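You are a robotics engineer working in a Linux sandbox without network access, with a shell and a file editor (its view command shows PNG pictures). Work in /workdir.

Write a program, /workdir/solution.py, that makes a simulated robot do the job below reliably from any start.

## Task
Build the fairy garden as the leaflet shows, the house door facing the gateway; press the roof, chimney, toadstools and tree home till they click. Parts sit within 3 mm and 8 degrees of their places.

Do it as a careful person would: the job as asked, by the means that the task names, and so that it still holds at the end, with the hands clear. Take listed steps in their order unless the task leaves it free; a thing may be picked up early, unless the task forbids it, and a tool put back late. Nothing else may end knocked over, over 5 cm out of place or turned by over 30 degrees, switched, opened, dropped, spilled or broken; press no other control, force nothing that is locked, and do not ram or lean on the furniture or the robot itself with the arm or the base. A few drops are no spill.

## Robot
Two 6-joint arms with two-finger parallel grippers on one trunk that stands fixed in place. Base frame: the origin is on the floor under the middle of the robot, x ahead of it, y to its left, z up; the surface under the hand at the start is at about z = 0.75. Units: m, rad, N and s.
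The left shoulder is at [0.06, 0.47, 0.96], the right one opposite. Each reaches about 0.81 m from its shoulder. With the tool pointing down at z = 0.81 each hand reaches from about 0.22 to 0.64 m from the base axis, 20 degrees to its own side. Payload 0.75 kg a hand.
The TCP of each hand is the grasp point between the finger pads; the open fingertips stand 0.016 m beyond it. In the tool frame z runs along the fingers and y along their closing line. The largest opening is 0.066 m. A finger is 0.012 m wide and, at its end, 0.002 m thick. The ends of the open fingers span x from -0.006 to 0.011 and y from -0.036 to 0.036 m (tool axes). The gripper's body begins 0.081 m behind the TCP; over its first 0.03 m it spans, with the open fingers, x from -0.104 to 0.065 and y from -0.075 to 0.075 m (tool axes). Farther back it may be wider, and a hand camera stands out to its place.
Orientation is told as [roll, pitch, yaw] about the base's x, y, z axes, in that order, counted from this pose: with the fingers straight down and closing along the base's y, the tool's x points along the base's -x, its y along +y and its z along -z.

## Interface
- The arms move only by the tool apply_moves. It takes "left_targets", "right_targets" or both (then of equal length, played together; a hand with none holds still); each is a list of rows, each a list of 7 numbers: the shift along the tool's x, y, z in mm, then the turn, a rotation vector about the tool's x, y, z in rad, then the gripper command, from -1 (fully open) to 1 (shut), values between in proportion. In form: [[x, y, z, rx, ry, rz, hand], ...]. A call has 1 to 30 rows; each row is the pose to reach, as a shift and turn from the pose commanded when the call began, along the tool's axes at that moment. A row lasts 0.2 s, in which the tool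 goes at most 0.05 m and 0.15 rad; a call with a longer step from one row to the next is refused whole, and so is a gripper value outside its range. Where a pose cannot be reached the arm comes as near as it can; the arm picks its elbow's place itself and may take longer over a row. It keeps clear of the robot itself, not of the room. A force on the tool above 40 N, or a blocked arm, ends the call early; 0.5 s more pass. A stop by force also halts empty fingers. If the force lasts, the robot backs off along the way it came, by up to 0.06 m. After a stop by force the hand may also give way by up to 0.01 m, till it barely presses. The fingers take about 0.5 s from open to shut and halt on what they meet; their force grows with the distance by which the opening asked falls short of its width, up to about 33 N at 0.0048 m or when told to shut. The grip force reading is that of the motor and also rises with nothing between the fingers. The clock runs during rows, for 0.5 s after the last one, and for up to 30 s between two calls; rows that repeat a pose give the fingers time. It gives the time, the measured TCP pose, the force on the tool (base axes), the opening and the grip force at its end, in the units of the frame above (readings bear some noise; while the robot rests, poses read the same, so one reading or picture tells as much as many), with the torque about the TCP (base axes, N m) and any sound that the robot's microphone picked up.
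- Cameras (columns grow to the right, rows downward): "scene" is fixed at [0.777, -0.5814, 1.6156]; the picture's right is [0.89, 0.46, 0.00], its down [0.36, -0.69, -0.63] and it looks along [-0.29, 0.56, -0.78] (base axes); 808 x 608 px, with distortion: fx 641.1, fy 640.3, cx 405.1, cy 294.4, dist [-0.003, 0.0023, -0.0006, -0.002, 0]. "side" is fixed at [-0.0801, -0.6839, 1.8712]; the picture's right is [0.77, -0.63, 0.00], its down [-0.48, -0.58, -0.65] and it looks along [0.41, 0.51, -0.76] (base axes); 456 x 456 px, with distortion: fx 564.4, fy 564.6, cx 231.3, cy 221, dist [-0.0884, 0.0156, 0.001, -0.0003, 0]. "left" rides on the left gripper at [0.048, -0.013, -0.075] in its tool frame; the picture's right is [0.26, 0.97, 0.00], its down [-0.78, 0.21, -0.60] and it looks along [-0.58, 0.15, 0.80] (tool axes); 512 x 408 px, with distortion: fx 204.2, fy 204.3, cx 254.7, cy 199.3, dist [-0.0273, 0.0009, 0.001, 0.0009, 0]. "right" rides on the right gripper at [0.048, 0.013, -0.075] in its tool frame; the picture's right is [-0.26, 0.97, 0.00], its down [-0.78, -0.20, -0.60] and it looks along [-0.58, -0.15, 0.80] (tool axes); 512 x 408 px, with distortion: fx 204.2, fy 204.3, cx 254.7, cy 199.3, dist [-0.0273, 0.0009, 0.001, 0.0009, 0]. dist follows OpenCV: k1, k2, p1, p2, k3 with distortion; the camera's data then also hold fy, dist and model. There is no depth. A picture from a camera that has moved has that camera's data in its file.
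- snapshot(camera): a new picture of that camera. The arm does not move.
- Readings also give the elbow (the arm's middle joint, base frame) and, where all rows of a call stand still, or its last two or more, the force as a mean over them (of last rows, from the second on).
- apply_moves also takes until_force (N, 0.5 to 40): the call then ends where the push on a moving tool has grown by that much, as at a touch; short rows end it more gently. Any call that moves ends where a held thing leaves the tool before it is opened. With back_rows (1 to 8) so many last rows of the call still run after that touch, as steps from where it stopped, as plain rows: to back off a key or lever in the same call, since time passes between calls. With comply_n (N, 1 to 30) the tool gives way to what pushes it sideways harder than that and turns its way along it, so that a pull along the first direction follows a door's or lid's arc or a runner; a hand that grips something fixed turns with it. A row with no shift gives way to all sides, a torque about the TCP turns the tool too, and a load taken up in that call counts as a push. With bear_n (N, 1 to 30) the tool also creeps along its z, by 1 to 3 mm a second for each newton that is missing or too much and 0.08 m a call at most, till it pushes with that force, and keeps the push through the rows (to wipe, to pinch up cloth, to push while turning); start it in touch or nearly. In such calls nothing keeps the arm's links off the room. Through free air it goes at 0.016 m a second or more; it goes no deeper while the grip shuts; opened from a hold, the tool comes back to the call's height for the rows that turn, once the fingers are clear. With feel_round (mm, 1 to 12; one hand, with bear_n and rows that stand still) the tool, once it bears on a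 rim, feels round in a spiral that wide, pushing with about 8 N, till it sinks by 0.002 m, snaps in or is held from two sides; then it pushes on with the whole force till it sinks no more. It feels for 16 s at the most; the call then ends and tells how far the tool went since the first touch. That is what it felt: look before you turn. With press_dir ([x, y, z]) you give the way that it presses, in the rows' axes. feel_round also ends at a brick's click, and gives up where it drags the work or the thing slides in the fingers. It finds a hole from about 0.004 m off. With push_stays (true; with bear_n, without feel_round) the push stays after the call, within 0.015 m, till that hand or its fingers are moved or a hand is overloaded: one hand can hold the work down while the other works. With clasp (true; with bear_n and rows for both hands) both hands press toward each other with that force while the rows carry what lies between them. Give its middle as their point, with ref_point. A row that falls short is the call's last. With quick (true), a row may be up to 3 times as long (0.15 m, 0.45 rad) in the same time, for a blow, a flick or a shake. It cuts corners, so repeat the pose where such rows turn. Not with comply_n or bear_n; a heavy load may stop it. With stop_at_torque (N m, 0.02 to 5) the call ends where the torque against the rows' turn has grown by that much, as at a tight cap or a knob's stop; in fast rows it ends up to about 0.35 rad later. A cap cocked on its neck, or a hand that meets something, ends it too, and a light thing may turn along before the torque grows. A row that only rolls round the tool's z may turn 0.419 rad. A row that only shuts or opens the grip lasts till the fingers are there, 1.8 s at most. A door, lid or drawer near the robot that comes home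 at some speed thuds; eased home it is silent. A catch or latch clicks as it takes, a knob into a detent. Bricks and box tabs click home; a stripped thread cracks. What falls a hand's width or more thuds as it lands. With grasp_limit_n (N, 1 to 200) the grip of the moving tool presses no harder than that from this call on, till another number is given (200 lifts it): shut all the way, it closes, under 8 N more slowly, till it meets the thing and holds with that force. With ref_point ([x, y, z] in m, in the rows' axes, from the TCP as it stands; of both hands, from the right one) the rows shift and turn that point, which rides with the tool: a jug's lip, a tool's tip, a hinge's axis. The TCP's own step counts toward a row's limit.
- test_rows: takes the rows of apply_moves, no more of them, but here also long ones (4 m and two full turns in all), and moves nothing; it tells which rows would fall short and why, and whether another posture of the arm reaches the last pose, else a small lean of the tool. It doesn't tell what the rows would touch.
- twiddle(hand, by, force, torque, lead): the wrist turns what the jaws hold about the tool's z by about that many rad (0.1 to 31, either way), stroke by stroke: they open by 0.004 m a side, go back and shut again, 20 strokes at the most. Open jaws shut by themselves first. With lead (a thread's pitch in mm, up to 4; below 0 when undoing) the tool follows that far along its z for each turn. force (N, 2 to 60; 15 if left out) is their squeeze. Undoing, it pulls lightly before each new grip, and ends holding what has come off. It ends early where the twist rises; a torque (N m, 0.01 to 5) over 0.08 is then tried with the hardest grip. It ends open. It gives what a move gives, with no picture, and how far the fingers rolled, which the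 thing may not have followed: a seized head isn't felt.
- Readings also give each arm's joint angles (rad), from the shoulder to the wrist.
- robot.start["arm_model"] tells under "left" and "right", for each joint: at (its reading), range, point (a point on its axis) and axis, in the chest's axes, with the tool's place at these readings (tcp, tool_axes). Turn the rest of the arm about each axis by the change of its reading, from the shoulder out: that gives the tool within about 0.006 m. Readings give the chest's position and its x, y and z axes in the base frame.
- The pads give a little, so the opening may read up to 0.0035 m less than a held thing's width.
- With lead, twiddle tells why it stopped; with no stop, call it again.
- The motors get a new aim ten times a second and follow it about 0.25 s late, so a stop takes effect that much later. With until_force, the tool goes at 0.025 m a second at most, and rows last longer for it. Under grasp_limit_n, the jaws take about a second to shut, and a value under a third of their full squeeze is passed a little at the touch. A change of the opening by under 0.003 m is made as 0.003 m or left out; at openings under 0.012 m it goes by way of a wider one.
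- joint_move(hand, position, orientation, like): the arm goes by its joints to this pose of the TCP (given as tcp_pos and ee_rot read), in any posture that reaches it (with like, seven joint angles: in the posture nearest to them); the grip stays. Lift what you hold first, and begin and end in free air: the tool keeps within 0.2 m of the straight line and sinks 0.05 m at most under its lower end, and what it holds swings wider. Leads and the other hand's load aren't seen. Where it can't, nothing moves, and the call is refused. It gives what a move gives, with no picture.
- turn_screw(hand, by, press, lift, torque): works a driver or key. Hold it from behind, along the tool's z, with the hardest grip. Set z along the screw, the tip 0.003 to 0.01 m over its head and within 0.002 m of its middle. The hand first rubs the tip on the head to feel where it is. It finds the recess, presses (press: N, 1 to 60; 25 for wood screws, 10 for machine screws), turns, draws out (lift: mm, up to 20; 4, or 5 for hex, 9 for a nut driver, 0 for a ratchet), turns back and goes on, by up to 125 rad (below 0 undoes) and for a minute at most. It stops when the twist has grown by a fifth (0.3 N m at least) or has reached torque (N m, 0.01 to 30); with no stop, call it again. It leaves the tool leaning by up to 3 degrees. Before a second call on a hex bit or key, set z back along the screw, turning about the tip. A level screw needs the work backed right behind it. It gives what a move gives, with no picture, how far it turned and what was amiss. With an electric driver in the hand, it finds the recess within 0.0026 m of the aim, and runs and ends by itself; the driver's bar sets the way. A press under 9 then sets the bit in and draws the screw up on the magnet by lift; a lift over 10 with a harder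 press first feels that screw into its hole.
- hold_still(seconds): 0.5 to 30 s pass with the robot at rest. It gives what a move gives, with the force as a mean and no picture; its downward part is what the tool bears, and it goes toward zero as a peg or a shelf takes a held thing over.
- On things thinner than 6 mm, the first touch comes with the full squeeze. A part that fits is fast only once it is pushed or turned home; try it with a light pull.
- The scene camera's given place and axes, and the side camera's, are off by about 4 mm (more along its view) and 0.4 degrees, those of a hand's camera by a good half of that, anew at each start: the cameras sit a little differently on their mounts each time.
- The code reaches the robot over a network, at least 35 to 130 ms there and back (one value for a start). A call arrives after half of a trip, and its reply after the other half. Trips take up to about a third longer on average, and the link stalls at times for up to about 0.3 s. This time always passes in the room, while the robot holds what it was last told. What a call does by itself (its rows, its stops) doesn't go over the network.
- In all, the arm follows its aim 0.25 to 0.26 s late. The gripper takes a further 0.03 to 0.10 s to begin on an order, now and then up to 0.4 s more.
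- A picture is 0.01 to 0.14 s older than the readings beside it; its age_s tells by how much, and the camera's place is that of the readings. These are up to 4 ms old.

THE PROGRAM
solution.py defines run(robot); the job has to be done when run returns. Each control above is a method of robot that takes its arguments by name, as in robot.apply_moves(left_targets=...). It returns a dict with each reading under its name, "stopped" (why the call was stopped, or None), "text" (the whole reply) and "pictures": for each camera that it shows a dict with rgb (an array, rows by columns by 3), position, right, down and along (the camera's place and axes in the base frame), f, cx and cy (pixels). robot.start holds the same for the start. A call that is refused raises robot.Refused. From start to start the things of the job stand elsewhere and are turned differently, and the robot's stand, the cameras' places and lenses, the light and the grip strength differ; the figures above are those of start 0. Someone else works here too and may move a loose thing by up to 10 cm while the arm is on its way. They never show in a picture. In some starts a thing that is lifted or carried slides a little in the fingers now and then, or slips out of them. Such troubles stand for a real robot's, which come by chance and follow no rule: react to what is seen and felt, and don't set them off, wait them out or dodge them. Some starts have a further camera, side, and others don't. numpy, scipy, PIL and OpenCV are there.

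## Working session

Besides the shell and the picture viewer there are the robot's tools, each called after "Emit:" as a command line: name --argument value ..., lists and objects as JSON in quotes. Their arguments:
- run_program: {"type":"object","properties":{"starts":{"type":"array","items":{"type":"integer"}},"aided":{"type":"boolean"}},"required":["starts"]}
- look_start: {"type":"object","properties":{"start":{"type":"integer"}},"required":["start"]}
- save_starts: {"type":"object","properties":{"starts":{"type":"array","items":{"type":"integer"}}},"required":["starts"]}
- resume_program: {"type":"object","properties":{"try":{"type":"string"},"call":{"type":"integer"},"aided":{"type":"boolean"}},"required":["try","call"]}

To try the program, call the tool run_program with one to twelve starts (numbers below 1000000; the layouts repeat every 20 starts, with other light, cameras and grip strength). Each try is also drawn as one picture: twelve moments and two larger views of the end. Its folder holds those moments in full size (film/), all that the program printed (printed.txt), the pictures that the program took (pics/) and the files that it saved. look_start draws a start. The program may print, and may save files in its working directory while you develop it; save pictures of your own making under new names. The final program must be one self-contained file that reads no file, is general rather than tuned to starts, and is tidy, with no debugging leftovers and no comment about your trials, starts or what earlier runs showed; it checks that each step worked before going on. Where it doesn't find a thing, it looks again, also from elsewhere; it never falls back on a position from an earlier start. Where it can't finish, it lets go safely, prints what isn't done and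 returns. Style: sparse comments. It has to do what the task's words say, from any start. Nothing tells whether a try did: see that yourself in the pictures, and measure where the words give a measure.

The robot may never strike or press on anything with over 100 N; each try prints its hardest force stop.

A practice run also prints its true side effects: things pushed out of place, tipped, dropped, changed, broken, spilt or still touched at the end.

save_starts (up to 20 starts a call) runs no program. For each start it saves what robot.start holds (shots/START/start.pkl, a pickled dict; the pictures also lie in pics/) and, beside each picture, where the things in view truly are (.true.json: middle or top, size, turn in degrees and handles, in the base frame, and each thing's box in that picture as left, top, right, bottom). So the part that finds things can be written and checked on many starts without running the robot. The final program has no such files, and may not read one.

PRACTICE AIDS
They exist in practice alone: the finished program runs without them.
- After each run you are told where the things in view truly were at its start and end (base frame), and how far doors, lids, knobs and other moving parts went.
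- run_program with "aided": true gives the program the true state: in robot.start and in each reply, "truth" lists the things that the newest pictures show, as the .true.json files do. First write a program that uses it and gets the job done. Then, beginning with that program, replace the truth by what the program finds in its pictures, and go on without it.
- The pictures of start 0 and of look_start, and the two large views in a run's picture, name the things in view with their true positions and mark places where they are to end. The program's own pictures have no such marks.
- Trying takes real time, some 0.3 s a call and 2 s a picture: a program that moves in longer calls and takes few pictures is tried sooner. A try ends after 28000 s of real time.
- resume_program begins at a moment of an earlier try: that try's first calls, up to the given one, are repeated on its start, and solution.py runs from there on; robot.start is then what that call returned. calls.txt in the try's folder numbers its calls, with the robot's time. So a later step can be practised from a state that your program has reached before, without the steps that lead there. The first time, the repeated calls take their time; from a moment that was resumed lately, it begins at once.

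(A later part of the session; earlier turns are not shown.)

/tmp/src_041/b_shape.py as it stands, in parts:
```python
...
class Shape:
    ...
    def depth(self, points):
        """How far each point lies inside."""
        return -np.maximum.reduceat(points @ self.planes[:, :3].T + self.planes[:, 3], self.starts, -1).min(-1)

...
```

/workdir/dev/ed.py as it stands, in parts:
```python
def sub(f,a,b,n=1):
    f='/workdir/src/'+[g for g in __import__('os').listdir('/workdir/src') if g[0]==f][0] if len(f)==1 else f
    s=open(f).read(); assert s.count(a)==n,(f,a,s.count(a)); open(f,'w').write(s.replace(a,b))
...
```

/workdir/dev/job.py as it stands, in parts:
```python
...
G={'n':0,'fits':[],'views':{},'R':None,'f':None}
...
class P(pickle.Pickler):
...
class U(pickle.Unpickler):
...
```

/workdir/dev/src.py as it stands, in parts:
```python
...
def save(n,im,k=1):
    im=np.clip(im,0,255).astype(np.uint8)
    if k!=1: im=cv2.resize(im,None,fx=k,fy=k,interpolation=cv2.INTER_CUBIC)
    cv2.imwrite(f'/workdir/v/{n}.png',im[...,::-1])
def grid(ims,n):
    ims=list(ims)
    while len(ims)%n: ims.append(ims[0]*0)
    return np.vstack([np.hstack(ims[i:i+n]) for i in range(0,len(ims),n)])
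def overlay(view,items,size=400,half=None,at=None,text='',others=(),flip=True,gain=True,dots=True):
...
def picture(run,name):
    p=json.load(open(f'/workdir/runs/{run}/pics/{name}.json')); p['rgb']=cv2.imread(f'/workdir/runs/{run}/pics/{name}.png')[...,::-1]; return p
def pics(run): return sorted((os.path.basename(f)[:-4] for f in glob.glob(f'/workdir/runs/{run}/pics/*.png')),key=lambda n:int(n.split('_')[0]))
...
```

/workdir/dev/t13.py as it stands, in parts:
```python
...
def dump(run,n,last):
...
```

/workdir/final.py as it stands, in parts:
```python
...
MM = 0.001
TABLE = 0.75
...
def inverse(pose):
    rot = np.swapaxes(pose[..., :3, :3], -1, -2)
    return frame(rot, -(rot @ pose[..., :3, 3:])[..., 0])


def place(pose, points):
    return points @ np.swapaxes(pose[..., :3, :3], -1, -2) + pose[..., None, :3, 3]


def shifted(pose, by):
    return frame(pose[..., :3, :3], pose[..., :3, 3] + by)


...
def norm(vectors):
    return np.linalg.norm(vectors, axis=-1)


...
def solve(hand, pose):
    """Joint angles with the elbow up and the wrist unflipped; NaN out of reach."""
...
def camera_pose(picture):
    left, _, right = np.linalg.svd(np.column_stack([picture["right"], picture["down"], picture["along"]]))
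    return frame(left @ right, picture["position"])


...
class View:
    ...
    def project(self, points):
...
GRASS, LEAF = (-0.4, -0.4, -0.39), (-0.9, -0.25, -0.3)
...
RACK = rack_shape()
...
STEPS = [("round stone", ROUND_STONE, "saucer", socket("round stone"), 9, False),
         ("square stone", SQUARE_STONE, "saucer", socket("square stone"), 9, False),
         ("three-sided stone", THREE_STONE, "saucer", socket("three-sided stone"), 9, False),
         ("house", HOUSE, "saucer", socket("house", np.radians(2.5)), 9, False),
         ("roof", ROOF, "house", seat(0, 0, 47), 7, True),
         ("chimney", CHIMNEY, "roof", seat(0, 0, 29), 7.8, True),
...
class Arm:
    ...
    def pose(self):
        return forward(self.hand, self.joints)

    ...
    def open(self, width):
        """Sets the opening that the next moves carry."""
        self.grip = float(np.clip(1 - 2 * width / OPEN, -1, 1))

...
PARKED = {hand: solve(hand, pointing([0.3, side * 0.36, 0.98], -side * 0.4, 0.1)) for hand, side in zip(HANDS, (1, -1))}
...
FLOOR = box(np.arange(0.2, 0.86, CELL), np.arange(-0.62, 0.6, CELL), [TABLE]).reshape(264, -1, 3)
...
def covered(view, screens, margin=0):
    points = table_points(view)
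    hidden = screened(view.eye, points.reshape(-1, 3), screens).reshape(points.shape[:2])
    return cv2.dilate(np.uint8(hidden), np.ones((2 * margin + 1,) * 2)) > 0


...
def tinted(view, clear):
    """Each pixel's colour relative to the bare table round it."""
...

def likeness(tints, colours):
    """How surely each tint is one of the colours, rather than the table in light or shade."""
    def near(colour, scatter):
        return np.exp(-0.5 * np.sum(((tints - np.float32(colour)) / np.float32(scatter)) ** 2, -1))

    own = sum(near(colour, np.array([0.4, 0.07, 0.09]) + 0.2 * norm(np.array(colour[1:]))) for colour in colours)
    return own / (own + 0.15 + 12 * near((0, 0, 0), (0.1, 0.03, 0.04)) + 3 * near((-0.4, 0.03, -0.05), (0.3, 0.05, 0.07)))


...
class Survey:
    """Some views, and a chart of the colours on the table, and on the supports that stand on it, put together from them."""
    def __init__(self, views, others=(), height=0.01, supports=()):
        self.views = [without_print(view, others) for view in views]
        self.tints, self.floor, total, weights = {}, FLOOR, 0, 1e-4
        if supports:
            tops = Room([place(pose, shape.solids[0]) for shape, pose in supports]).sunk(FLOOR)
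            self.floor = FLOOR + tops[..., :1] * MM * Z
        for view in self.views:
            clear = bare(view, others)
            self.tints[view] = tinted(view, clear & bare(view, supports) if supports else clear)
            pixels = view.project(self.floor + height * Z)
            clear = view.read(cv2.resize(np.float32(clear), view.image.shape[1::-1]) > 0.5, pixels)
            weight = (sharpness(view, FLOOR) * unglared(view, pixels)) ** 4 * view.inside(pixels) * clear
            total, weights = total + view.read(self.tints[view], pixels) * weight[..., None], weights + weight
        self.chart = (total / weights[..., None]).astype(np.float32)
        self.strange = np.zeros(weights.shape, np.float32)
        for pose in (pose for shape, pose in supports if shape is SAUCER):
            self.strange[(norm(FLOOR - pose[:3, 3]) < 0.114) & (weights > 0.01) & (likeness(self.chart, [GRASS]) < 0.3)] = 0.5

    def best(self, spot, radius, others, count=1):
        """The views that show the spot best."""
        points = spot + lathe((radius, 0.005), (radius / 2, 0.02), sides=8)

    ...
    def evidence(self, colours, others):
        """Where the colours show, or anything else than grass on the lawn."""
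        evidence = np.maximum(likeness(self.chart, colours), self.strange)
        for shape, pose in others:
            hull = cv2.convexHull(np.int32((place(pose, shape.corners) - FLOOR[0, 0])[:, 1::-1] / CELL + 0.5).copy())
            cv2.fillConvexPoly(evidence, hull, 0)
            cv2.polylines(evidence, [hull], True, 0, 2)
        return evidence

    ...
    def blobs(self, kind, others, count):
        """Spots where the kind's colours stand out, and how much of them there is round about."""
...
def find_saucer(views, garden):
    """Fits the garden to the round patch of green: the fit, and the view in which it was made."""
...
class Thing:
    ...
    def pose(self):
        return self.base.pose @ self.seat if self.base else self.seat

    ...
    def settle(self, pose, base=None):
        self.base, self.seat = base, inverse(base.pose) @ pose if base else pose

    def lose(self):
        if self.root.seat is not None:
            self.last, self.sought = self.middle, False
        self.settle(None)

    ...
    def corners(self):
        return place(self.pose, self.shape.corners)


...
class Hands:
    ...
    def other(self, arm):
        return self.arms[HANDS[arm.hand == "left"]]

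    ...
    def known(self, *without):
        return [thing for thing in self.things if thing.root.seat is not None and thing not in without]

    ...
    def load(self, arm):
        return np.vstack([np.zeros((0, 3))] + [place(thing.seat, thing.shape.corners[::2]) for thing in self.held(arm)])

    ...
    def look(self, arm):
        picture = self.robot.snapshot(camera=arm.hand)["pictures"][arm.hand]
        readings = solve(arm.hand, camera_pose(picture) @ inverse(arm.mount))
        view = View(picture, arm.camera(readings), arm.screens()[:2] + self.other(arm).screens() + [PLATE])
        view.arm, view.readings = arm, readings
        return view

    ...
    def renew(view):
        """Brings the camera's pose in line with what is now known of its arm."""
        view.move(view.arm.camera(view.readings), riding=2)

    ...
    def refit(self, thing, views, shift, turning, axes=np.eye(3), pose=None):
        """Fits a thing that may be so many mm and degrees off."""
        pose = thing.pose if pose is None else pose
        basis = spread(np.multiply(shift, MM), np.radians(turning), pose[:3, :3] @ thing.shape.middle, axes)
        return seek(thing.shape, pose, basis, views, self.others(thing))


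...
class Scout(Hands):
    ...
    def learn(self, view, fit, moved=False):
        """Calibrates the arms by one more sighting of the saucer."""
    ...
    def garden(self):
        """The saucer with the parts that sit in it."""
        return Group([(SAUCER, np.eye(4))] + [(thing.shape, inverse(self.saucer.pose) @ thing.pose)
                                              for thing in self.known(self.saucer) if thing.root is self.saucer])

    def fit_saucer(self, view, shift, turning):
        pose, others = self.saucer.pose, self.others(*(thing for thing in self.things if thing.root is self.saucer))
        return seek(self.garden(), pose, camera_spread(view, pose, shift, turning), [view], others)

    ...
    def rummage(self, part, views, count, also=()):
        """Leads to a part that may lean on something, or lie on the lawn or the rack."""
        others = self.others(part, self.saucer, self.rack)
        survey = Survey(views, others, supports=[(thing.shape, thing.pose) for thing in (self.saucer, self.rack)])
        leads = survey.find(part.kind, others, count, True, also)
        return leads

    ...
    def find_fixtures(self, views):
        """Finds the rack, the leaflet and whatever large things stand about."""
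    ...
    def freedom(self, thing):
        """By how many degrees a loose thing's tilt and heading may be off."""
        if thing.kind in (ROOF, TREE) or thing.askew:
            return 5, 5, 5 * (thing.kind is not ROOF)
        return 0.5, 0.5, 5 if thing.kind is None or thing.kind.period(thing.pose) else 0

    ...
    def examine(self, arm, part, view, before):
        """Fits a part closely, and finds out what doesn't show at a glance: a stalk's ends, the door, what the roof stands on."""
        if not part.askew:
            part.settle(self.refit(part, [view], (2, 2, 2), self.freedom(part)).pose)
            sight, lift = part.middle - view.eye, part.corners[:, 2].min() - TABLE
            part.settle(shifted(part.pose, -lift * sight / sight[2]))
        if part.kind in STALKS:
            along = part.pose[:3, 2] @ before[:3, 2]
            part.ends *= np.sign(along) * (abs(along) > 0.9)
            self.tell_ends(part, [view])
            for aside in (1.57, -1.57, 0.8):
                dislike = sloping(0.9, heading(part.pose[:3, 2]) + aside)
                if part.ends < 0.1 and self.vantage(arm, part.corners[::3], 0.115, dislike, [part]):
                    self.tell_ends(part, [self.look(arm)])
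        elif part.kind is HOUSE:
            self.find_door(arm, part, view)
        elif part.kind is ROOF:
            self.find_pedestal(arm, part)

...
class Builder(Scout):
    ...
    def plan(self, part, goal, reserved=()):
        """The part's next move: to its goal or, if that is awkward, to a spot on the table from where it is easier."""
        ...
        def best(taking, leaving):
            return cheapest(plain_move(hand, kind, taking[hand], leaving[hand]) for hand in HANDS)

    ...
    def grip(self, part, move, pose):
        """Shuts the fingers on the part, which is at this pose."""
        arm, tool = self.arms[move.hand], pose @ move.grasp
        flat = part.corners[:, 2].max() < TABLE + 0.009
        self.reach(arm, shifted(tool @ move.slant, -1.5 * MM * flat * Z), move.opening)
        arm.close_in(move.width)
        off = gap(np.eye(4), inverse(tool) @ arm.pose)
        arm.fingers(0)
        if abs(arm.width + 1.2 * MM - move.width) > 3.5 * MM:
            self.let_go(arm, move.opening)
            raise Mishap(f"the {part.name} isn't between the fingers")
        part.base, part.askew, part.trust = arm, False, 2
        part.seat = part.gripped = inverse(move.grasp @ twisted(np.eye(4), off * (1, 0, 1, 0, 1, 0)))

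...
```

```bash
cd /workdir; ls runs/041_start199/pics | grep png | sort -n | head -70 | tr '\n' ' '; grep -n "class Arm" -A75 src/e_arm.py | head -130
```

```text
000_left.png 000_right.png 000_scene.png 000_side.png 005_left.png 008_left.png 010_left.png 013_left.png 015_left.png 017_left.png 020_left.png 022_left.png 026_right.png 029_right.png 031_right.png 034_right.png 036_right.png 038_right.png 041_right.png 043_right.png 049_right.png 052_right.png 080_left.png 083_left.png 086_left.png 112_left.png 114_left.png 117_left.png 119_left.png 122_left.png 126_right.png 151_left.png 155_right.png 179_right.png 182_right.png 208_left.png 226_left.png 228_left.png 230_left.png 232_left.png 235_left.png 238_right.png 240_right.png 242_right.png 245_right.png 247_right.png 249_right.png 251_right.png 267_right.png 268_left.png 276_right.png 277_left.png 287_right.png 288_left.png 292_right.png 294_right.png 310_right.png 311_left.png 317_right.png 318_left.png 332_right.png 333_left.png 344_right.png 345_left.png 348_right.png 350_right.png 366_right.png 367_left.png 373_right.png 374_left.png 25:class Arm:
26-    """One arm: keeps track of the commanded pose, and makes up for the joints' zero, sag and friction."""
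27-
28-    def __init__(self, robot, hand):
29-        self.robot, self.hand = robot, hand
30-        self.flaws, self.bias, self.way, self.grip = np.zeros(len(FLAWS)), np.zeros(6), np.zeros(6), -1.0
31-        self.clicks = self.all_clicks = 0
32-        self.note(robot.start)
33-        self.command = forward(hand, self.q)
34-        self.mount = inverse(self.command) @ camera_pose(robot.start["pictures"][hand])
35-
36-    def note(self, reply):
37-        hand, heard = self.hand, str(reply.get("heard"))
38-        clicks = heard.count("snap") + heard.count("click") - heard.count("pop")
39-        self.clicks, self.all_clicks = self.clicks + clicks, self.all_clicks + clicks
40-        q = np.delete(reply[hand + "_joint angles"], 2) * ((-1, 1, 1, -1, 1, -1) if hand == "left" else 1)
41-        rot = Rotation.from_euler("xyz", reply[hand + "_ee_rot"]).as_matrix()
42-        weight = np.array([3.5] * 3 + [0.6] * 3)
43-        slope = jacobian(hand, q) * weight[:, None]
44-        off = gap(forward(hand, q), frame(rot @ DOWN, reply[hand + "_tcp_pos"])) * weight
45-        self.q = q + np.linalg.solve(slope.T @ slope + np.eye(6), slope.T @ off)
46-        self.width, self.force = reply[hand + "_width"], np.array(reply[hand + "_wrist_force"])
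47-
48-    def error(self, q, flaws=None):
49-        flaws, bias = (self.flaws, self.bias) if flaws is None else (flaws, 0)
50-        return bias + flaws[:6] + flaws[6:12] * weight_load(self.hand, q)
51-
52-    def camera(self, q, flaws=None):
53-        mount = twisted(self.mount, (self.flaws if flaws is None else flaws)[12:])
54-        return forward(self.hand, q + self.error(q, flaws)) @ mount
55-
56-    def correct(self, change):
57-        """Takes note that, about here, the tool truly is at change @ pose."""
58-        slope = jacobian(self.hand, self.joints)
59-        self.bias = self.bias + np.linalg.solve(slope, gap(self.pose, change @ self.pose))
60-
61-    @property
62-    def joints(self):
63-        return self.q + self.error(self.q)
64-
65-    @property
66-    def pose(self):
67-        return forward(self.hand, self.joints)
68-
69-    def send(self, poses, **options):
70-        """Commands these poses, with more rows between those that lie too far apart."""
71-        if not np.all(np.isfinite(poses)):
72-            raise Mishap("out of reach")
73-        rows = []
74-        for before, pose in zip([self.command, *poses], poses):
75-            change = gap(before, pose)
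76-            count = int(max(norm(change[:3]) / 0.048, norm(change[3:]) / 0.145)) + 1
77-            rows += [twisted(before, change * (k + 1) / count) for k in range(count)]
78-        for batch in (np.array(rows[k:k + 30]) for k in range(0, len(rows), 30)):
79-            steps = inverse(self.command) @ batch
80-            targets = np.column_stack([steps[:, :3, 3] / MM, rotvec(steps[:, :3, :3]), np.full(len(steps), self.grip)])
81-            try:
82-                reply = self.robot.apply_moves(**{self.hand + "_targets": targets.tolist()}, **options)
83-            except self.robot.Refused as refusal:
84-                raise Mishap(str(refusal)) from refusal
85-            self.note(reply)
86-            self.command = batch[-1]
87-            short = np.array(re.findall(r"short by ([\d.]+) m and ([\d.]+) rad", reply["text"]), float).reshape(-1, 2)
88-            if reply["stopped"] or np.any(short > (0.008, 0.06)):
89-                self.way = np.zeros(6)
90-                self.command = self.order(self.q)
91-                if not reply["stopped"]:
92-                    raise Short("a move fell short")
93-                raise (Slip if "left the tool" in reply["stopped"] else Mishap)(reply["stopped"])
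94-
95-    def order(self, q):
96-        return forward(self.hand, q - SAG * weight_load(self.hand, q) + PLAY * self.way)
97-
98-    def follow(self, path, learn=0.6, ease=(0.5, 0.8, 0.94, 1), forces=np.zeros((1, 3))):
99-        """Moves through these true joint angles, leaning on with the forces, which are spread over the rows.
100-
```

```bash
cd /workdir/dev; export OMP_NUM_THREADS=1; cat > t199.py <<'E'
# rebuild the knowledge of 041_start199 from its pictures
from job import *
run='041_start199'
class Fake:
    class Refused(Exception): pass
    start=pickle.load(open('/workdir/shots/199/start.pkl','rb'))
    def snapshot(s,camera): return {'pictures':{camera:picture(run,s.name)}}
R=Fake()
def see(B,name):
    R.name=name; arm=B.arms[name.split('_')[1]]
    pic=picture(run,name); arm.q=solve(arm.hand,camera_pose(pic)@inverse(arm.mount))
    o=B.other(arm); o.q=PARKED[o.hand]
    v=B.look(arm); v.name=name; return v
def state():
    G['R']=None
    B=Builder(R); names=[n for n in pics(run) if n[:3]!='000']; views=[]; moved=True
    for own in (names[:8],names[8:16]):
        own=[see(B,n) for n in own]
        fit,first=find_saucer(own,B.garden())
        if B.learn(first,fit,moved):
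            moved=False
            for view in sorted(own,key=lambda view:norm(view.eye-B.saucer.middle)):
                B.renew(view)
                if view is not first: B.learn(view,B.fit_saucer(view,0.004,0.025))
        views+=own
    for v in views: B.renew(v)
    B.find_fixtures(views); moved=True
    for n in '226_left 228_left 230_left 232_left 235_left 238_right 240_right 242_right 245_right 247_right'.split():
        view=see(B,n); fit=find_saucer([view],B.garden())[0] if moved else B.fit_saucer(view,0.004,0.02)
        moved=not B.learn(view,fit,moved) and moved
    for name,_,base,seat,*_ in STEPS[:-1]: t=B.named[name]; t.base,t.seat=B.named[base],seat
    g=B.named['gateway']; print('gateway racked',g.middle,'rack',B.rack.pose,'saucer',B.saucer.middle,[ (t.name,t.middle) for t in B.known() if t.name in('clutter','leaflet')])
    return B
if __name__=='__main__':
    B=state(); G['R']=R; P(open('/tmp/s199.pkl','wb')).dump(B)
E
time python t199.py
cat > t199b.py <<'E'
from t199 import *
G['R']=R; B=U(open('/tmp/s199.pkl','rb')).load(); G['R']=None
g=B.named['gateway']; last=g.middle; g.lose()
ims=[]
for group,also,count in (('1012 1014 1016 1018',[last],4),('1029 1031 1033 1035',[np.array([.56,.44,.77])],2),('1037 1039 1041 1043',[np.array([.56,.44,.77])],2)):
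    views=[see(B,n+'_left') for n in group.split()]; t=time.time()
    leads=B.rummage(g,views,count,also); print(time.time()-t)
    for r,p in leads[:3]:
        print(round(r,2),place(p,g.shape.middle)[0]/MM,np.degrees(np.arccos(p[2,2])))
    for v in views: ims.append(overlay(v,[(g.shape,p) for r,p in leads[:3]]+[(RACK,B.rack.pose)],380,half=200,at=np.array([256,170]),text=v.name+' '+' '.join(f'{r:.2f}' for r,p in leads)))
save('a',grid(ims,4))
E
time python t199b.py
```

```text
 rack 0.72
 leaflet 0.69
gateway racked [0.57 0.44 0.8 ] rack [[ 1.   -0.03  0.    0.52]
 [ 0.03  1.    0.    0.4 ]
 [ 0.    0.    1.    0.75]
 [ 0.    0.    0.    1.  ]] saucer [0.35 0.02 0.76] [('leaflet', array([0.8 , 0.08, 0.88])), ('clutter', array([ 0.55, -0.51,  0.81]))]
 rummage gateway 0.94 [529.3 413.7 772.9] 93.50 0.71 [643.7 -118.2 750.8] 78.63 0.66 [771.1 329.9 768.8] 73.53
65.32678771018982
0.94 [529.34 413.66 772.94] 93.50017634597287
0.71 [ 643.66 -118.24  750.77] 78.62758110486757
0.66 [771.1  329.9  768.77] 73.52712512747699
 rummage gateway 1.25 [516.3 414.6 766.7] 89.00 0.64 [580.6 463.0 767.3] 93.10 0.53 [458.4 408.6 775.7] 97.81
41.90874218940735
1.25 [516.33 414.62 766.71] 88.99619506057255
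0.64 [580.6  462.99 767.34] 93.09817940299709
0.53 [458.44 408.62 775.69] 97.80748332432474
 rummage gateway 0.96 [528.2 462.2 770.4] 93.46 0.74 [519.4 375.8 792.1] 91.52 0.40 [612.2 394.9 808.9] 31.12
36.02001690864563
0.96 [528.24 462.2  770.43] 93.46004717750719
0.74 [519.4  375.8  792.14] 91.5155752127785
0.4 [612.22 394.89 808.94] 31.124066175326195
real	0m9.986s
user	0m9.754s
sys	0m0.204s

real	2m24.441s
user	2m24.104s
sys	0m0.112s
```

View /workdir/v/a.png

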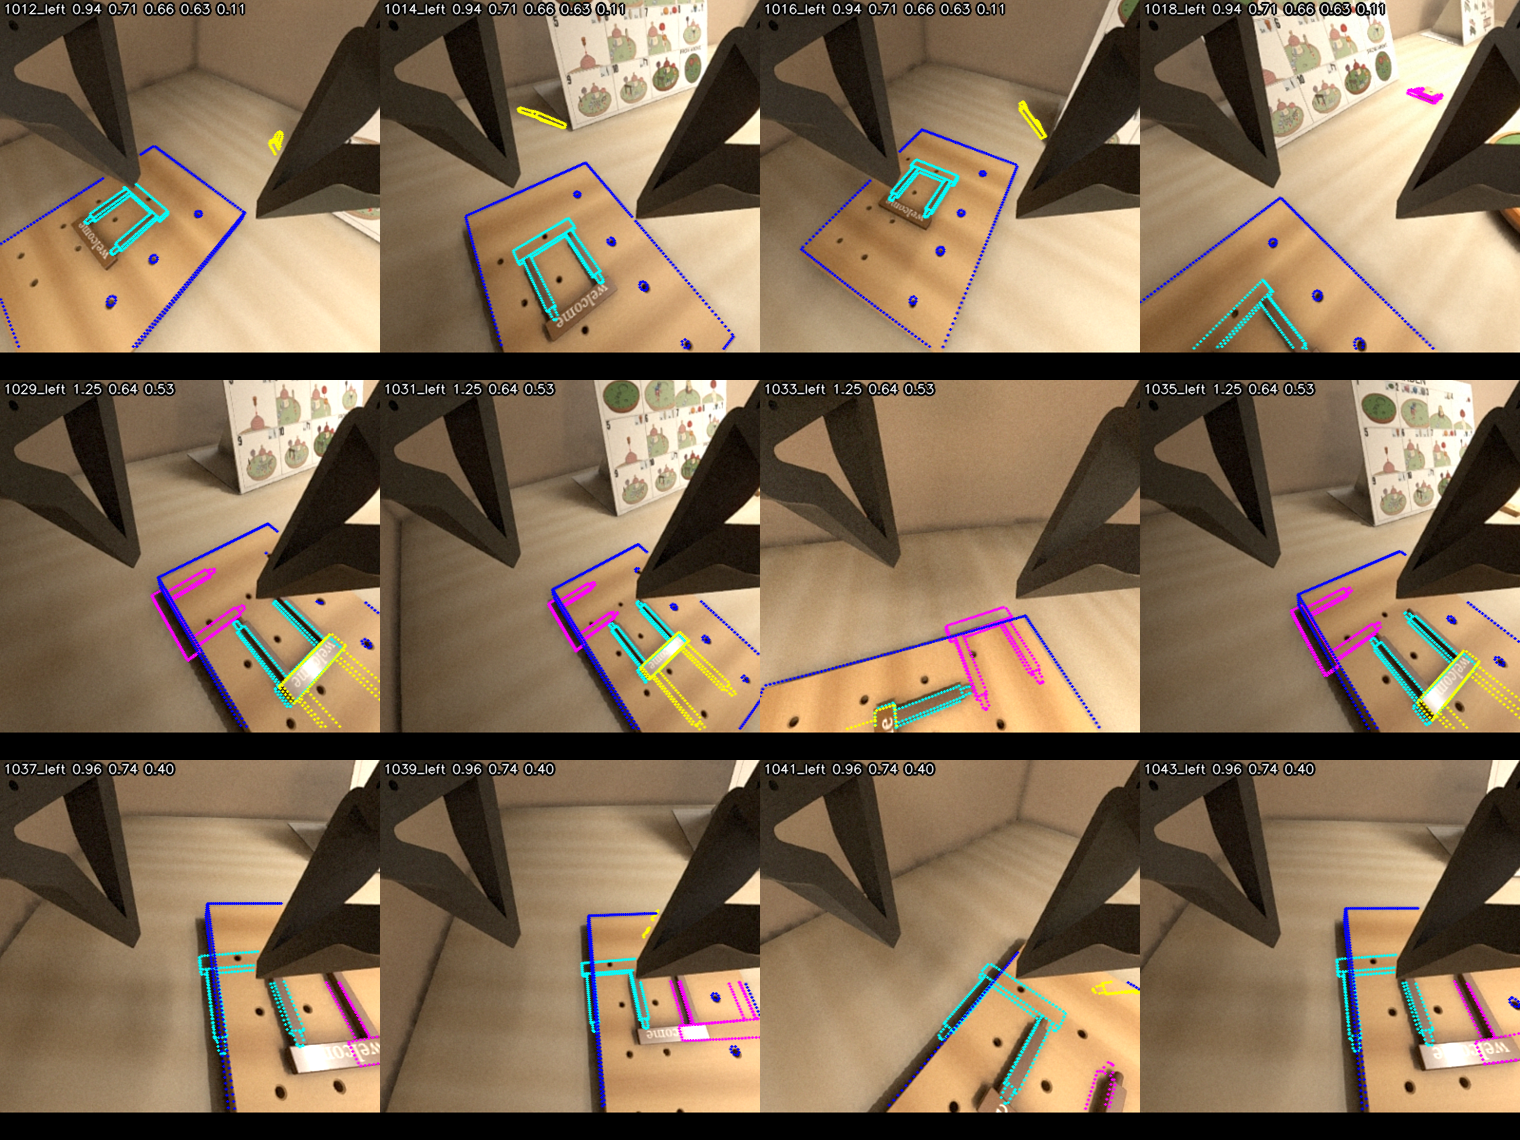

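```bash
cd /workdir/dev; export OMP_NUM_THREADS=1; cat > t199c.py <<'E'
from t199 import *
G['R']=R; B=U(open('/tmp/s199.pkl','rb')).load(); G['R']=None
g=B.named['gateway']; last=g.middle; g.lose()
ims=[]
for group in ('1012 1014 1016 1018','1029 1031 1033 1035','1037 1039 1041 1043','1114 1116 1118 1120'):
    views=[see(B,n+'_left') for n in group.split()]
    others=B.others(g,B.saucer,B.rack); S=Survey(views,others,supports=[(t.shape,t.pose) for t in (B.saucer,B.rack)])
    ev=S.evidence(g.kind.colours,others); print([(s/MM).round() for s,a in S.blobs(g.kind,others,4)])
    on=S.floor[...,2]>TABLE+0.015; on&=norm(FLOOR-B.rack.pose[:3,3])<0.15; print('rack median',np.median(S.chart[on],0),np.percentile(S.chart[on],[10,90],0))
    crop=lambda a:cv2.resize(a[70:190,340:470].astype(np.float32),(330,300),interpolation=cv2.INTER_NEAREST)
    ims.append(np.dstack([crop(ev)*255]*3)); ims.append(np.dstack([128+128*crop(S.chart[...,0])]*3))
    v=S.best(np.array([.518,.412,.77]),0.05,others)[0]
    ims.append(cv2.resize(np.dstack([likeness(S.tints[v],g.kind.colours)*255]*3).astype(np.float32),(330,300))); ims.append(cv2.resize(v.image,(330,300)))
save('a',grid(ims,4))
E
time python t199c.py
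```

```text
[array([635., -98., 750.]), array([805., 325., 750.]), array([588., 457., 770.]), array([588., 350., 770.])]
rack median [-0.1   0.15 -0.21] [[-0.29  0.08 -0.27]
 [ 0.12  0.2  -0.1 ]]
[array([588., 440., 770.]), array([428., 377., 770.]), array([605., 402., 770.]), array([470., 350., 770.])]
rack median [-0.04  0.12 -0.15] [[-0.25  0.   -0.21]
 [ 0.1   0.17  0.  ]]
[array([473., 350., 770.]), array([590., 385., 770.]), array([580., 465., 770.]), array([465., 465., 770.])]
rack median [ 0.    0.1  -0.13] [[-0.21  0.   -0.23]
 [ 0.22  0.16  0.  ]]
[array([450., 357., 770.]), array([593., 385., 770.]), array([418., 467., 770.]), array([443., 122., 750.])]
rack median [-0.14  0.14 -0.17] [[-0.52  0.   -0.23]
 [ 0.06  0.19  0.  ]]
real	0m2.376s
user	0m2.238s
sys	0m0.136s
```

View /workdir/v/a.png

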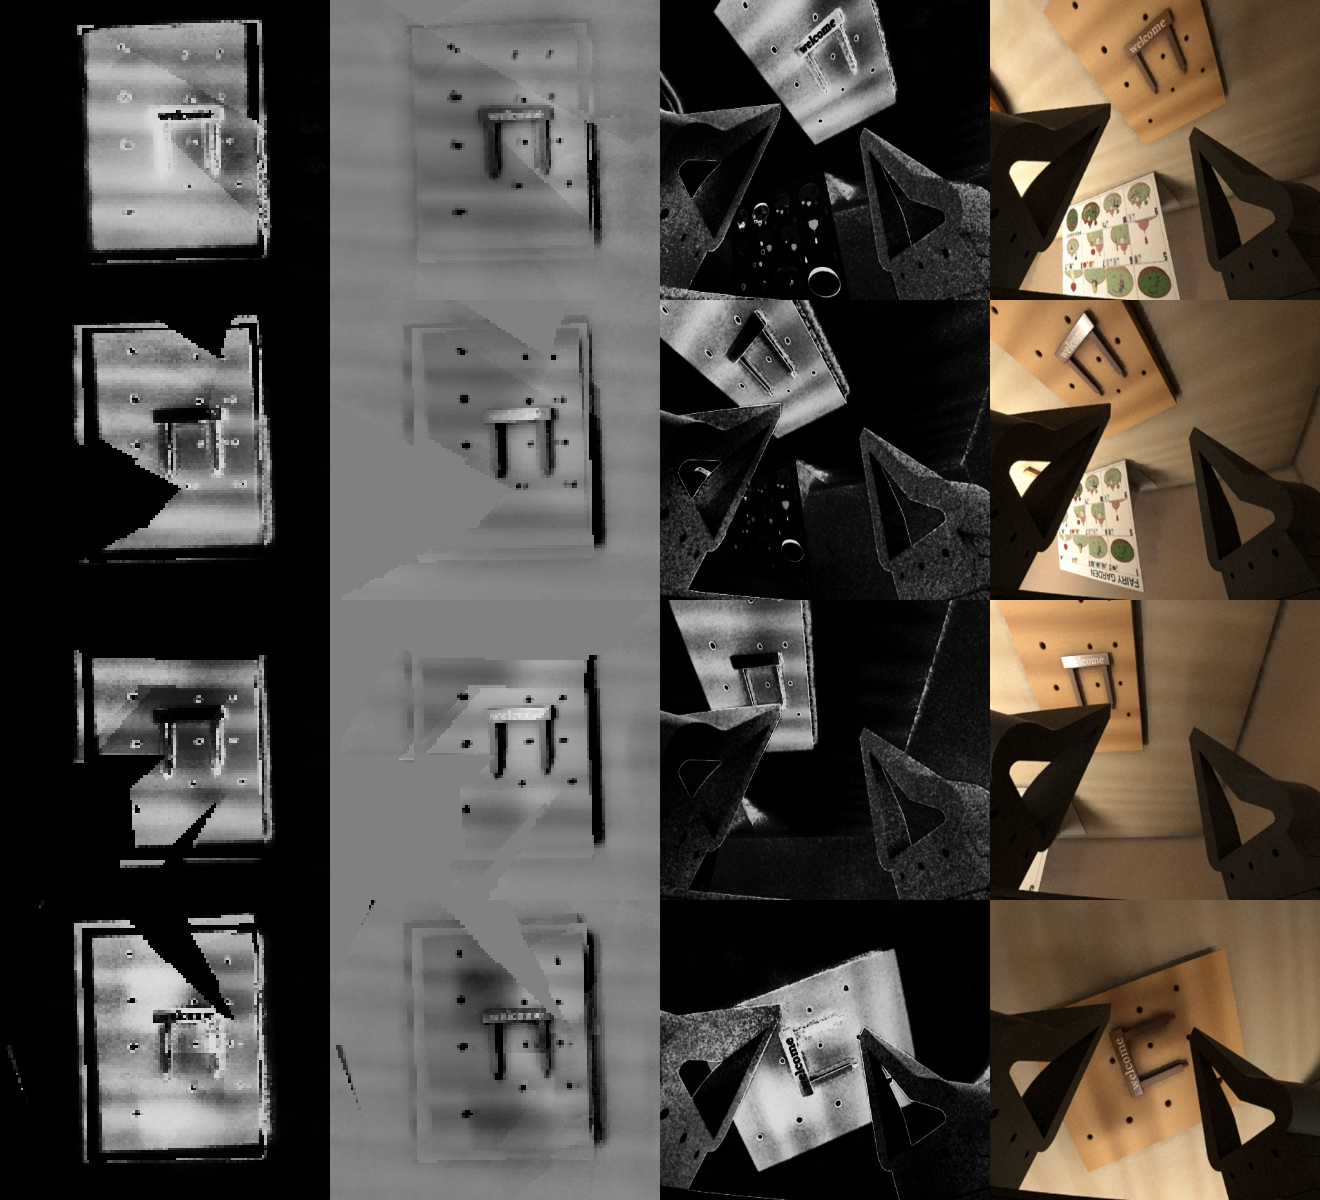

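```bash
cd /workdir/dev; export OMP_NUM_THREADS=1; cat ed.py; python - <<'E'
from ed import *
sub('g','''def likeness(tints, colours):''','''def off_the_wood(view, tints, rack):
    """The tints, with the rack's bare wood made to look like the table."""
    own = tinted(view, covered(view, [rack]) & ~covered(view, view.screens, 2))
    wood = np.exp(-0.5 * norm(own / (0.3, 0.08, 0.12)) ** 4) * cv2.resize(np.float32(covered(view, [rack], 3)), own.shape[1::-1])
    return tints * np.float32(1 - wood[..., None])


def likeness(tints, colours):''')
sub('g','''            pixels = view.project(self.floor + height * Z)
''','''            for rack in racks:
                self.tints[view] = off_the_wood(view, self.tints[view], rack)
            pixels = view.project(self.floor + height * Z)
''')
sub('g','''        if supports:
            tops =''','''        racks = [(shape, pose) for shape, pose in supports if shape is RACK]
        if supports:
            tops =''')
sub('g','''(likeness(self.chart, [GRASS]) < 0.3)] = 0.5
''','''(likeness(self.chart, [GRASS]) < 0.3)] = 0.5
        for _, pose in racks:
            inside = np.all(np.abs(place(inverse(pose), FLOOR)) < (0.1, 0.07, 1), -1)
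            self.strange[inside & (norm(self.chart / (0.3, 0.12, 0.2)) > 1)] = 0.8
''')
sub('g','''"""Where the colours show, or anything else than grass on the lawn."""''','''"""Where the colours show, or anything else than grass on the lawn and wood on the rack."""''')
sub('i','''        if not part.askew:
            part.settle(self.refit(part, [view], (2, 2, 2), self.freedom(part)).pose)''','''        if part.askew:
            underside = part.middle - np.ptp(part.shape.corners, axis=0).min() / 2 * Z
            part.settle(shifted(part.pose, max(RACK.depth(place(inverse(self.rack.pose), underside))[0], 0) * Z))
        else:
            part.settle(self.refit(part, [view], (2, 2, 2), self.freedom(part)).pose)''')
sub('j','''flat = part.corners[:, 2].max() < TABLE + 0.009''','''flat = part.base is None and np.ptp(part.corners[:, 2]) < 0.009''')
E
grep -n "def depth" -A8 ../src/b_shape.py; python t199c.py
```

```text
def sub(f,a,b,n=1):
    f='/workdir/src/'+[g for g in __import__('os').listdir('/workdir/src') if g[0]==f][0] if len(f)==1 else f
    s=open(f).read(); assert s.count(a)==n,(f,a,s.count(a)); open(f,'w').write(s.replace(a,b))
def between(f,a,b,new):
    import os
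    f='/workdir/src/'+[g for g in os.listdir('/workdir/src') if g[0]==f][0]
    s=open(f).read(); assert s.count(a)==1,(a,s.count(a)); i=s.index(a); j=s.index(b,i) if b else len(s); open(f,'w').write(s[:i]+new+s[j:])
76:    def depth(self, points):
77-        """How far each point lies inside."""
78-        return -np.maximum.reduceat(points @ self.planes[:, :3].T + self.planes[:, 3], self.starts, -1).min(-1)
79-
80-    def crossed(self, origins, rays, near=0.0, far=1.0, margin=0.0):
81-        """Whether each origin + t * ray, near < t < far, passes through the shape."""
82-        height = (origins @ self.planes[:, :3].T + self.planes[:, 3] - margin).astype(np.float32)
83-        rate = (rays @ self.planes[:, :3].T).astype(np.float32)
84-        meet = -height / np.where(rate == 0, np.float32(1e-9), rate)
[array([520., 410., 770.]), array([635., -98., 750.]), array([805., 325., 750.]), array([478., 415., 770.])]
rack median [-0.    0.01 -0.01] [[-0.17  0.   -0.11]
 [ 0.    0.09 -0.  ]]
[array([513., 415., 770.]), array([505., 467., 770.]), array([818., 337., 750.]), array([858., 345., 750.])]
rack median [-0.  0. -0.] [[-0.09  0.   -0.03]
 [ 0.    0.04  0.  ]]
[array([510., 417., 770.]), array([815., 332., 750.]), array([495., 375., 770.]), array([503., 472., 770.])]
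rack median [ 0.  0. -0.] [[-0.03  0.   -0.02]
 [ 0.    0.04  0.  ]]
[array([513., 412., 770.]), array([443., 122., 750.]), array([533., 467., 770.]), array([573., 475., 770.])]
rack median [-0.  0. -0.] [[-0.29  0.   -0.1 ]
 [ 0.    0.09  0.  ]]
```

View /workdir/v/a.png

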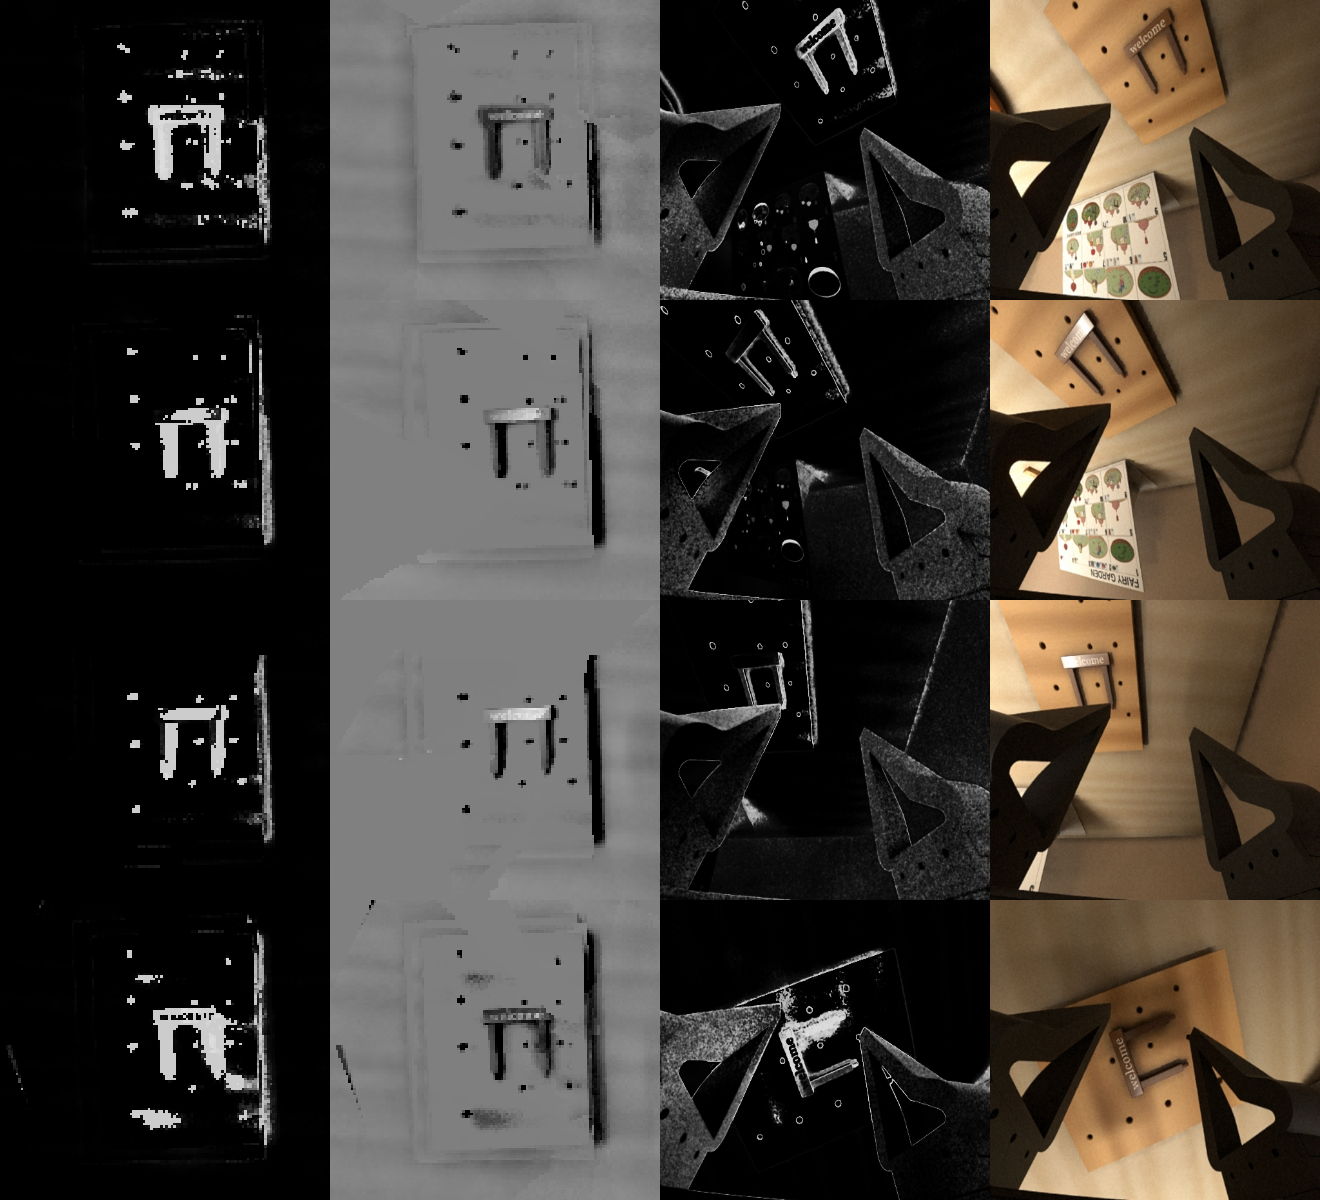

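```bash
cd /workdir/dev; export OMP_NUM_THREADS=1; cat > t199d.py <<'E'
from t199 import *
G['R']=R; B=U(open('/tmp/s199.pkl','rb')).load(); G['R']=None
g=B.named['gateway']; g.lose()
for group in sys.argv[1:]:
    views=[see(B,n+'_left') for n in group.split()]; t=time.time()
    leads=B.rummage(g,views,2); r,p=leads[0]
    g.settle(p); g.askew=True; B.examine(B.arms['left'],g,views[-1],p); print(group,round(time.time()-t),'after',g.middle/MM,g.pose[:3,2])
    for a in B.arms.values(): a.q=PARKED[a.hand]
    m=B.plan(g,B.saucer.pose@STEPS[-1][3]); print('PLAN',m.hand,m.cost,m.width,m.spots is not None,m.meeting is not None); g.lose()
E
(python t199d.py '1012 1014 1016 1018' '1029 1031 1033 1035' > /tmp/o1 2>&1 & python t199d.py '1037 1039 1041 1043' '1114 1116 1118 1120' > /tmp/o2 2>&1; wait); cat /tmp/o1 /tmp/o2; cat rec.py; sed -n 940,953p ../runs/041_start199/calls.txt; sed -n 96,175p ../src/e_arm.py | grep -n "" | sed -n 1,5p >/dev/null; sed -n 120,200p ../src/e_arm.py
```

```text
 rummage gateway 1.53 [516.6 412.6 774.2] 90.16 0.71 [643.7 -118.2 750.8] 78.63
1012 1014 1016 1018 26 after [516.61 412.57 774.23] [-1.   -0.05 -0.  ]
 direct gateway left inf left 0.3 0.0 right inf 0.0
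   via left inf inf None
   passing left 0.11 [333.8 -159.7 848.0]
PLAN left 0.11410761579049088 0.0578 False True
 rummage gateway 1.49 [517.0 414.5 772.0] 88.92 1.26 [531.0 492.9 797.7] 13.09
1029 1031 1033 1035 29 after [517.02 414.48 773.9 ] [-1.   -0.04  0.02]
 direct gateway left inf left 1.1 0.0 right inf 0.0
   via left inf inf None
   passing left 2.75 [269.3 207.7 822.1]
PLAN left 2.754184060615471 0.013200000000000003 False True
 rummage gateway 1.43 [517.3 417.9 772.4] 88.46 0.70 [787.1 332.7 758.4] 61.50
1037 1039 1041 1043 21 after [517.3  417.89 773.9 ] [-1.   -0.05  0.03]
 direct gateway left inf left 0.4 0.0 right inf 0.0
   via left 50.47 0.71 [300.0 234.0 753.9]
   passing left 0.22 [360.2 -174.8 881.1]
PLAN left 0.2247084654727191 0.0578 False True
 rummage gateway 1.30 [517.2 412.5 773.8] 89.79 1.09 [437.8 153.3 765.1] 110.81
1114 1116 1118 1120 30 after [517.24 412.53 773.9 ] [-1.   -0.05  0.  ]
 direct gateway left inf left 0.2 0.0 right inf 0.0
   via left 50.29 0.63 [300.0 324.0 753.9]
   passing left 0.18 [324.7 195.0 848.7]
PLAN left 0.18263245381296578 0.0578 False True
from src import *
import src
def strip(r):
    r=dict(r); r['pictures']={c:{k:v for k,v in p.items() if k!='rgb'} for c,p in r.get('pictures',{}).items()}; return r
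class Rec:
    def __init__(s,robot): s.r=robot; s.start=robot.start; s.log=[]; s.last=robot.start; s.tag=''; s.extra={}; s.Refused=robot.Refused; s.truth=robot.start.get('truth'); s.known={}; s.base=0; s.keys=set(robot.start); s.learn(robot.start)
    def learn(s,r):
        if r.get('truth'):
            s.truth=r['truth']
    def __getattr__(s,name):
        def call(**k):
            r=getattr(s.r,name)(**k)
            if 'clock' in r: s.last=strip(r)
            s.learn(r)
            s.log.append(dict(name=name,k=k,r=strip(r),last=s.last,tag=s.tag))
            if r.get('stopped'): print(s.base+len(s.log),'STOP',r['stopped'])
            for key in r:
                if key not in s.keys and not any(w in key for w in ('truth','joints allow','taken','mean force','stopped in')): print('   #',s.base+len(s.log),key,r[key])
            return r
        return call
    def dump(s): pickle.dump((s.start,s.log),open('log.pkl','wb')); pickle.dump(s.extra,open('extra.pkl','wb'))
def okq(q): return (q[...,2]>0.45)&(q[...,2]<2.6)&(q[...,1]<1.2)&(q[...,4]>0.3)&(q[...,4]<2.1)&(np.abs(q[...,3])<2.0)&(np.abs(q[...,5])<2.8)
def look_pose(arm,point,dist,az,tilt,lean=0.25):
    M=pointing(np.zeros(3),az,tilt); ray=np.array([-np.sin(lean),0,np.cos(lean)])
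    return shifted(M,point-place(M,arm.mount[:3,3]+ray*dist)[...,0,:])
def snap(R,arm):
    p=R.snapshot(camera=arm.hand)['pictures'][arm.hand]; q=solve(arm.hand,camera_pose(p)@inverse(arm.mount)); v=View(p,arm.camera(q),arm.screens()[:2]); v.q=q; return v
def home(h): return pointing([0.3,0.36 if h=='left' else -0.36,0.98],-0.4 if h=='left' else 0.4,0.1)
def calib(R,arms,S,hands=HANDS,sg=None,views=((0.3,0,0.3,0.2),(0.26,0.9,0.5,0.2),(0.26,-0.9,0.5,0.2),(0.22,-0.4,0.3,0.45),(0.22,0.5,0.3,0.45),(0.32,0,0.55,0.3))):
    sg=sg or []; ep=len(S)-1
    for h in hands:
        a=arms[h]; a.bias=np.zeros(6); n=0; c=S[-1][:3,3]+[0,0,0.03]; az0=heading(c-SHOULDER[h])
        for d,az,tilt,lean in views:
            for extra in np.arange(0,0.6,0.05):
                M=look_pose(a,c+unit((SHOULDER[h]-c)*[1,1,0])*extra*0.2,d,az0+az,tilt+extra*0.3,lean)
                if okq(solve(h,M)) and M[2,3]>0.86: break
            else: continue
            a.swing(M); v=snap(R,a); f=seek(SAUCER,S[-1],camera_spread(v,S[-1],*((0.008,0.05) if n==0 else (0.004,0.015))),[v])
            if f.score>0.6 and f.count>60: n+=1; sg.append((h,v.q,ep,inverse(f.pose)@v.pose,sighting_weight(v,f))); S,r=calibrate(arms,sg,S)
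        a.go(shifted(a.pose,[0,0,0.02])); a.swing(home(h)); print(h,n,a.flaws*1000)
    return S,sg
def tru(R,name): return [t for t in R.truth if t['name']==name][0]
def tpose(t,z=TABLE): return frame(about(Z,np.radians(t['yaw'])),[*t['centre'][:2],z])
TRUE={'round stone':'round stepping stone','square stone':'square stepping stone','three-sided stone':'three-sided stepping stone','house':'pot house','roof':'house roof','chimney':'chimney','tall stalk':'tall stalk','short stalk':'short stalk','red cap':'red toadstool cap','orange cap':'orange toadstool cap','flower pot':'little flower pot','gateway':'garden gateway','fence':'fence panel'}
SHEET=[]
def watch_seek(R):
    old=src.seek
    def seek(shape,start,basis,views,others=(),**k):
        f=old(shape,start,basis,views,others,**k)
        for v in views[:3]:
            if shape is not SAUCER or 1: SHEET.append(overlay(v,[(shape,f.pose)],270,text=f'{R.base+len(R.log)} {R.tag} {f.score:.2f} n{f.count} s{f.surprise:.1f}',others=others))
        return f
    src.seek=seek
def sheet(name):
    if SHEET: cv2.imwrite(name+'.jpg',grid(SHEET,6)[...,::-1],[1,90]); SHEET.clear()
940 1367.0 s apply_moves
941 1367.8 s apply_moves
942 1368.8 s apply_moves
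943 1369.6 s apply_moves
944 1371.4 s apply_moves
945 1371.5 s snapshot
946 1374.0 s apply_moves
947 1375.0 s apply_moves
948 1376.0 s apply_moves
949 1376.8 s apply_moves
950 1378.6 s apply_moves
951 1382.1 s apply_moves
952 1385.2 s apply_moves
953 1385.3 s snapshot
        if not np.all(np.isfinite(end)):
            raise Mishap("out of reach")
        ends = forward(self.hand, start + np.linspace(0, 1, 9)[:, None] * (end - start))
        steps = np.array([gap(a, b) for a, b in zip(ends, ends[1:])])
        count = int(8 * max(norm(steps[:, :3]).max() / 0.036, norm(steps[:, 3:]).max() / 0.115) / speed) + 1
        return start + np.arange(1, count + 1)[:, None] / count * (end - start)

    def line(self, start, end, step=0.025):
        change = gap(start, end)
        count = int(max(norm(change[:3]) / step, norm(change[3:]) / 0.1)) + 1
        return solve(self.hand, np.array([twisted(start, change * (k + 1) / count) for k in range(count)]))

    def go(self, pose, step=0.025, **options):
        self.follow(self.line(self.pose, pose, step), **options)

    def swing(self, pose):
        self.follow(self.between(self.joints, solve(self.hand, pose)))

    def creep(self, held, goal, way, step, steer=0.7):
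        """One short step along the way; the wrist, which has little friction, steers the held frame toward the goal."""
        pose = self.pose
        now, wrist = (pose @ held)[:3, 3], place(pose, -PALM * Z)[0]
        off, lever = goal[:3, 3] - now, now - wrist
        swing = steer * np.cross(lever, off - way * (off @ lever) / (way @ lever)) / (lever @ lever)
        twist = np.r_[way * step + np.cross(swing, pose[:3, 3] - wrist), swing]
        change = np.linalg.solve(jacobian(self.hand, self.joints), twist)
        orders = solve(self.hand, self.command) + change
        orders[0] = self.q[0] + change[0] + PLAY[0] * np.clip(change[0] / 0.001, -1, 1)
        self.send([forward(self.hand, orders)])

    def approach(self, held, goal, way=-Z):
        """Creeps along the way till the held frame is at the goal."""
        def left():
            return (goal - self.pose @ held)[:3, 3] @ way

        count = max(1, round(left() / STEP))
        for k in range(count):
            self.creep(held, goal, way, min(left() / (count - k), 1.4 * STEP), 0.5 if k else 0.8)

    def press(self, forces, most):
        """Presses down harder and harder, till a click is heard or the hand has sunk by most."""
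        start = self.pose[2, 3]
        for force in forces:
            if self.clicks > 0 or start - self.pose[2, 3] > most:
                break
            self.follow(self.joints[None], learn=0, ease=(1, 1, 1), forces=np.outer((0.85, 1), -force * Z))
            log("  press", force, (start - self.pose[2, 3]) / MM, self.force, self.clicks)  # dev

    def open(self, width):
        """Sets the opening that the next moves carry."""
        self.grip = float(np.clip(1 - 2 * width / OPEN, -1, 1))

    def fingers(self, width):
        """A light touch can pass for a slip; here the opening that results is the better witness."""
        self.open(width)
        with suppress(Slip):
            self.send([self.command])

    def close_in(self, width):
        """Narrows the fingers by small steps till they touch a thing this wide; a blow would wedge or fling it."""
        for opening in width + np.array([6, 2.5, -1]) * MM:
            if opening < self.width - 3 * MM:
                self.fingers(opening)

    def screens(self):
        pose = self.pose
        return [(FINGER, pose @ frame(np.diag([1.0, side, 1]), side * self.width / 2 * Y)) for side in (1, -1)] + [(BODY, pose)]


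def camera_spread(view, pose, shift, turning):
    """A thing's apparent motion when the camera is that far off."""
    return spread(shift, turning, view.pose[:3, 3] - pose[:3, 3])


def calibrate(arms, sightings, marks):
    """Fits both arms' flaws and the landmarks' poses to sightings (hand, readings, landmark, camera in its frame, weight)."""
    count = len(FLAWS)

    def unpack(x):
        moves = x[2 * count:].reshape(-1, 3) * (0.01, 0.01, 0.05)
        return x[:2 * count].reshape(2, count) * FLAWS, np.array(
```

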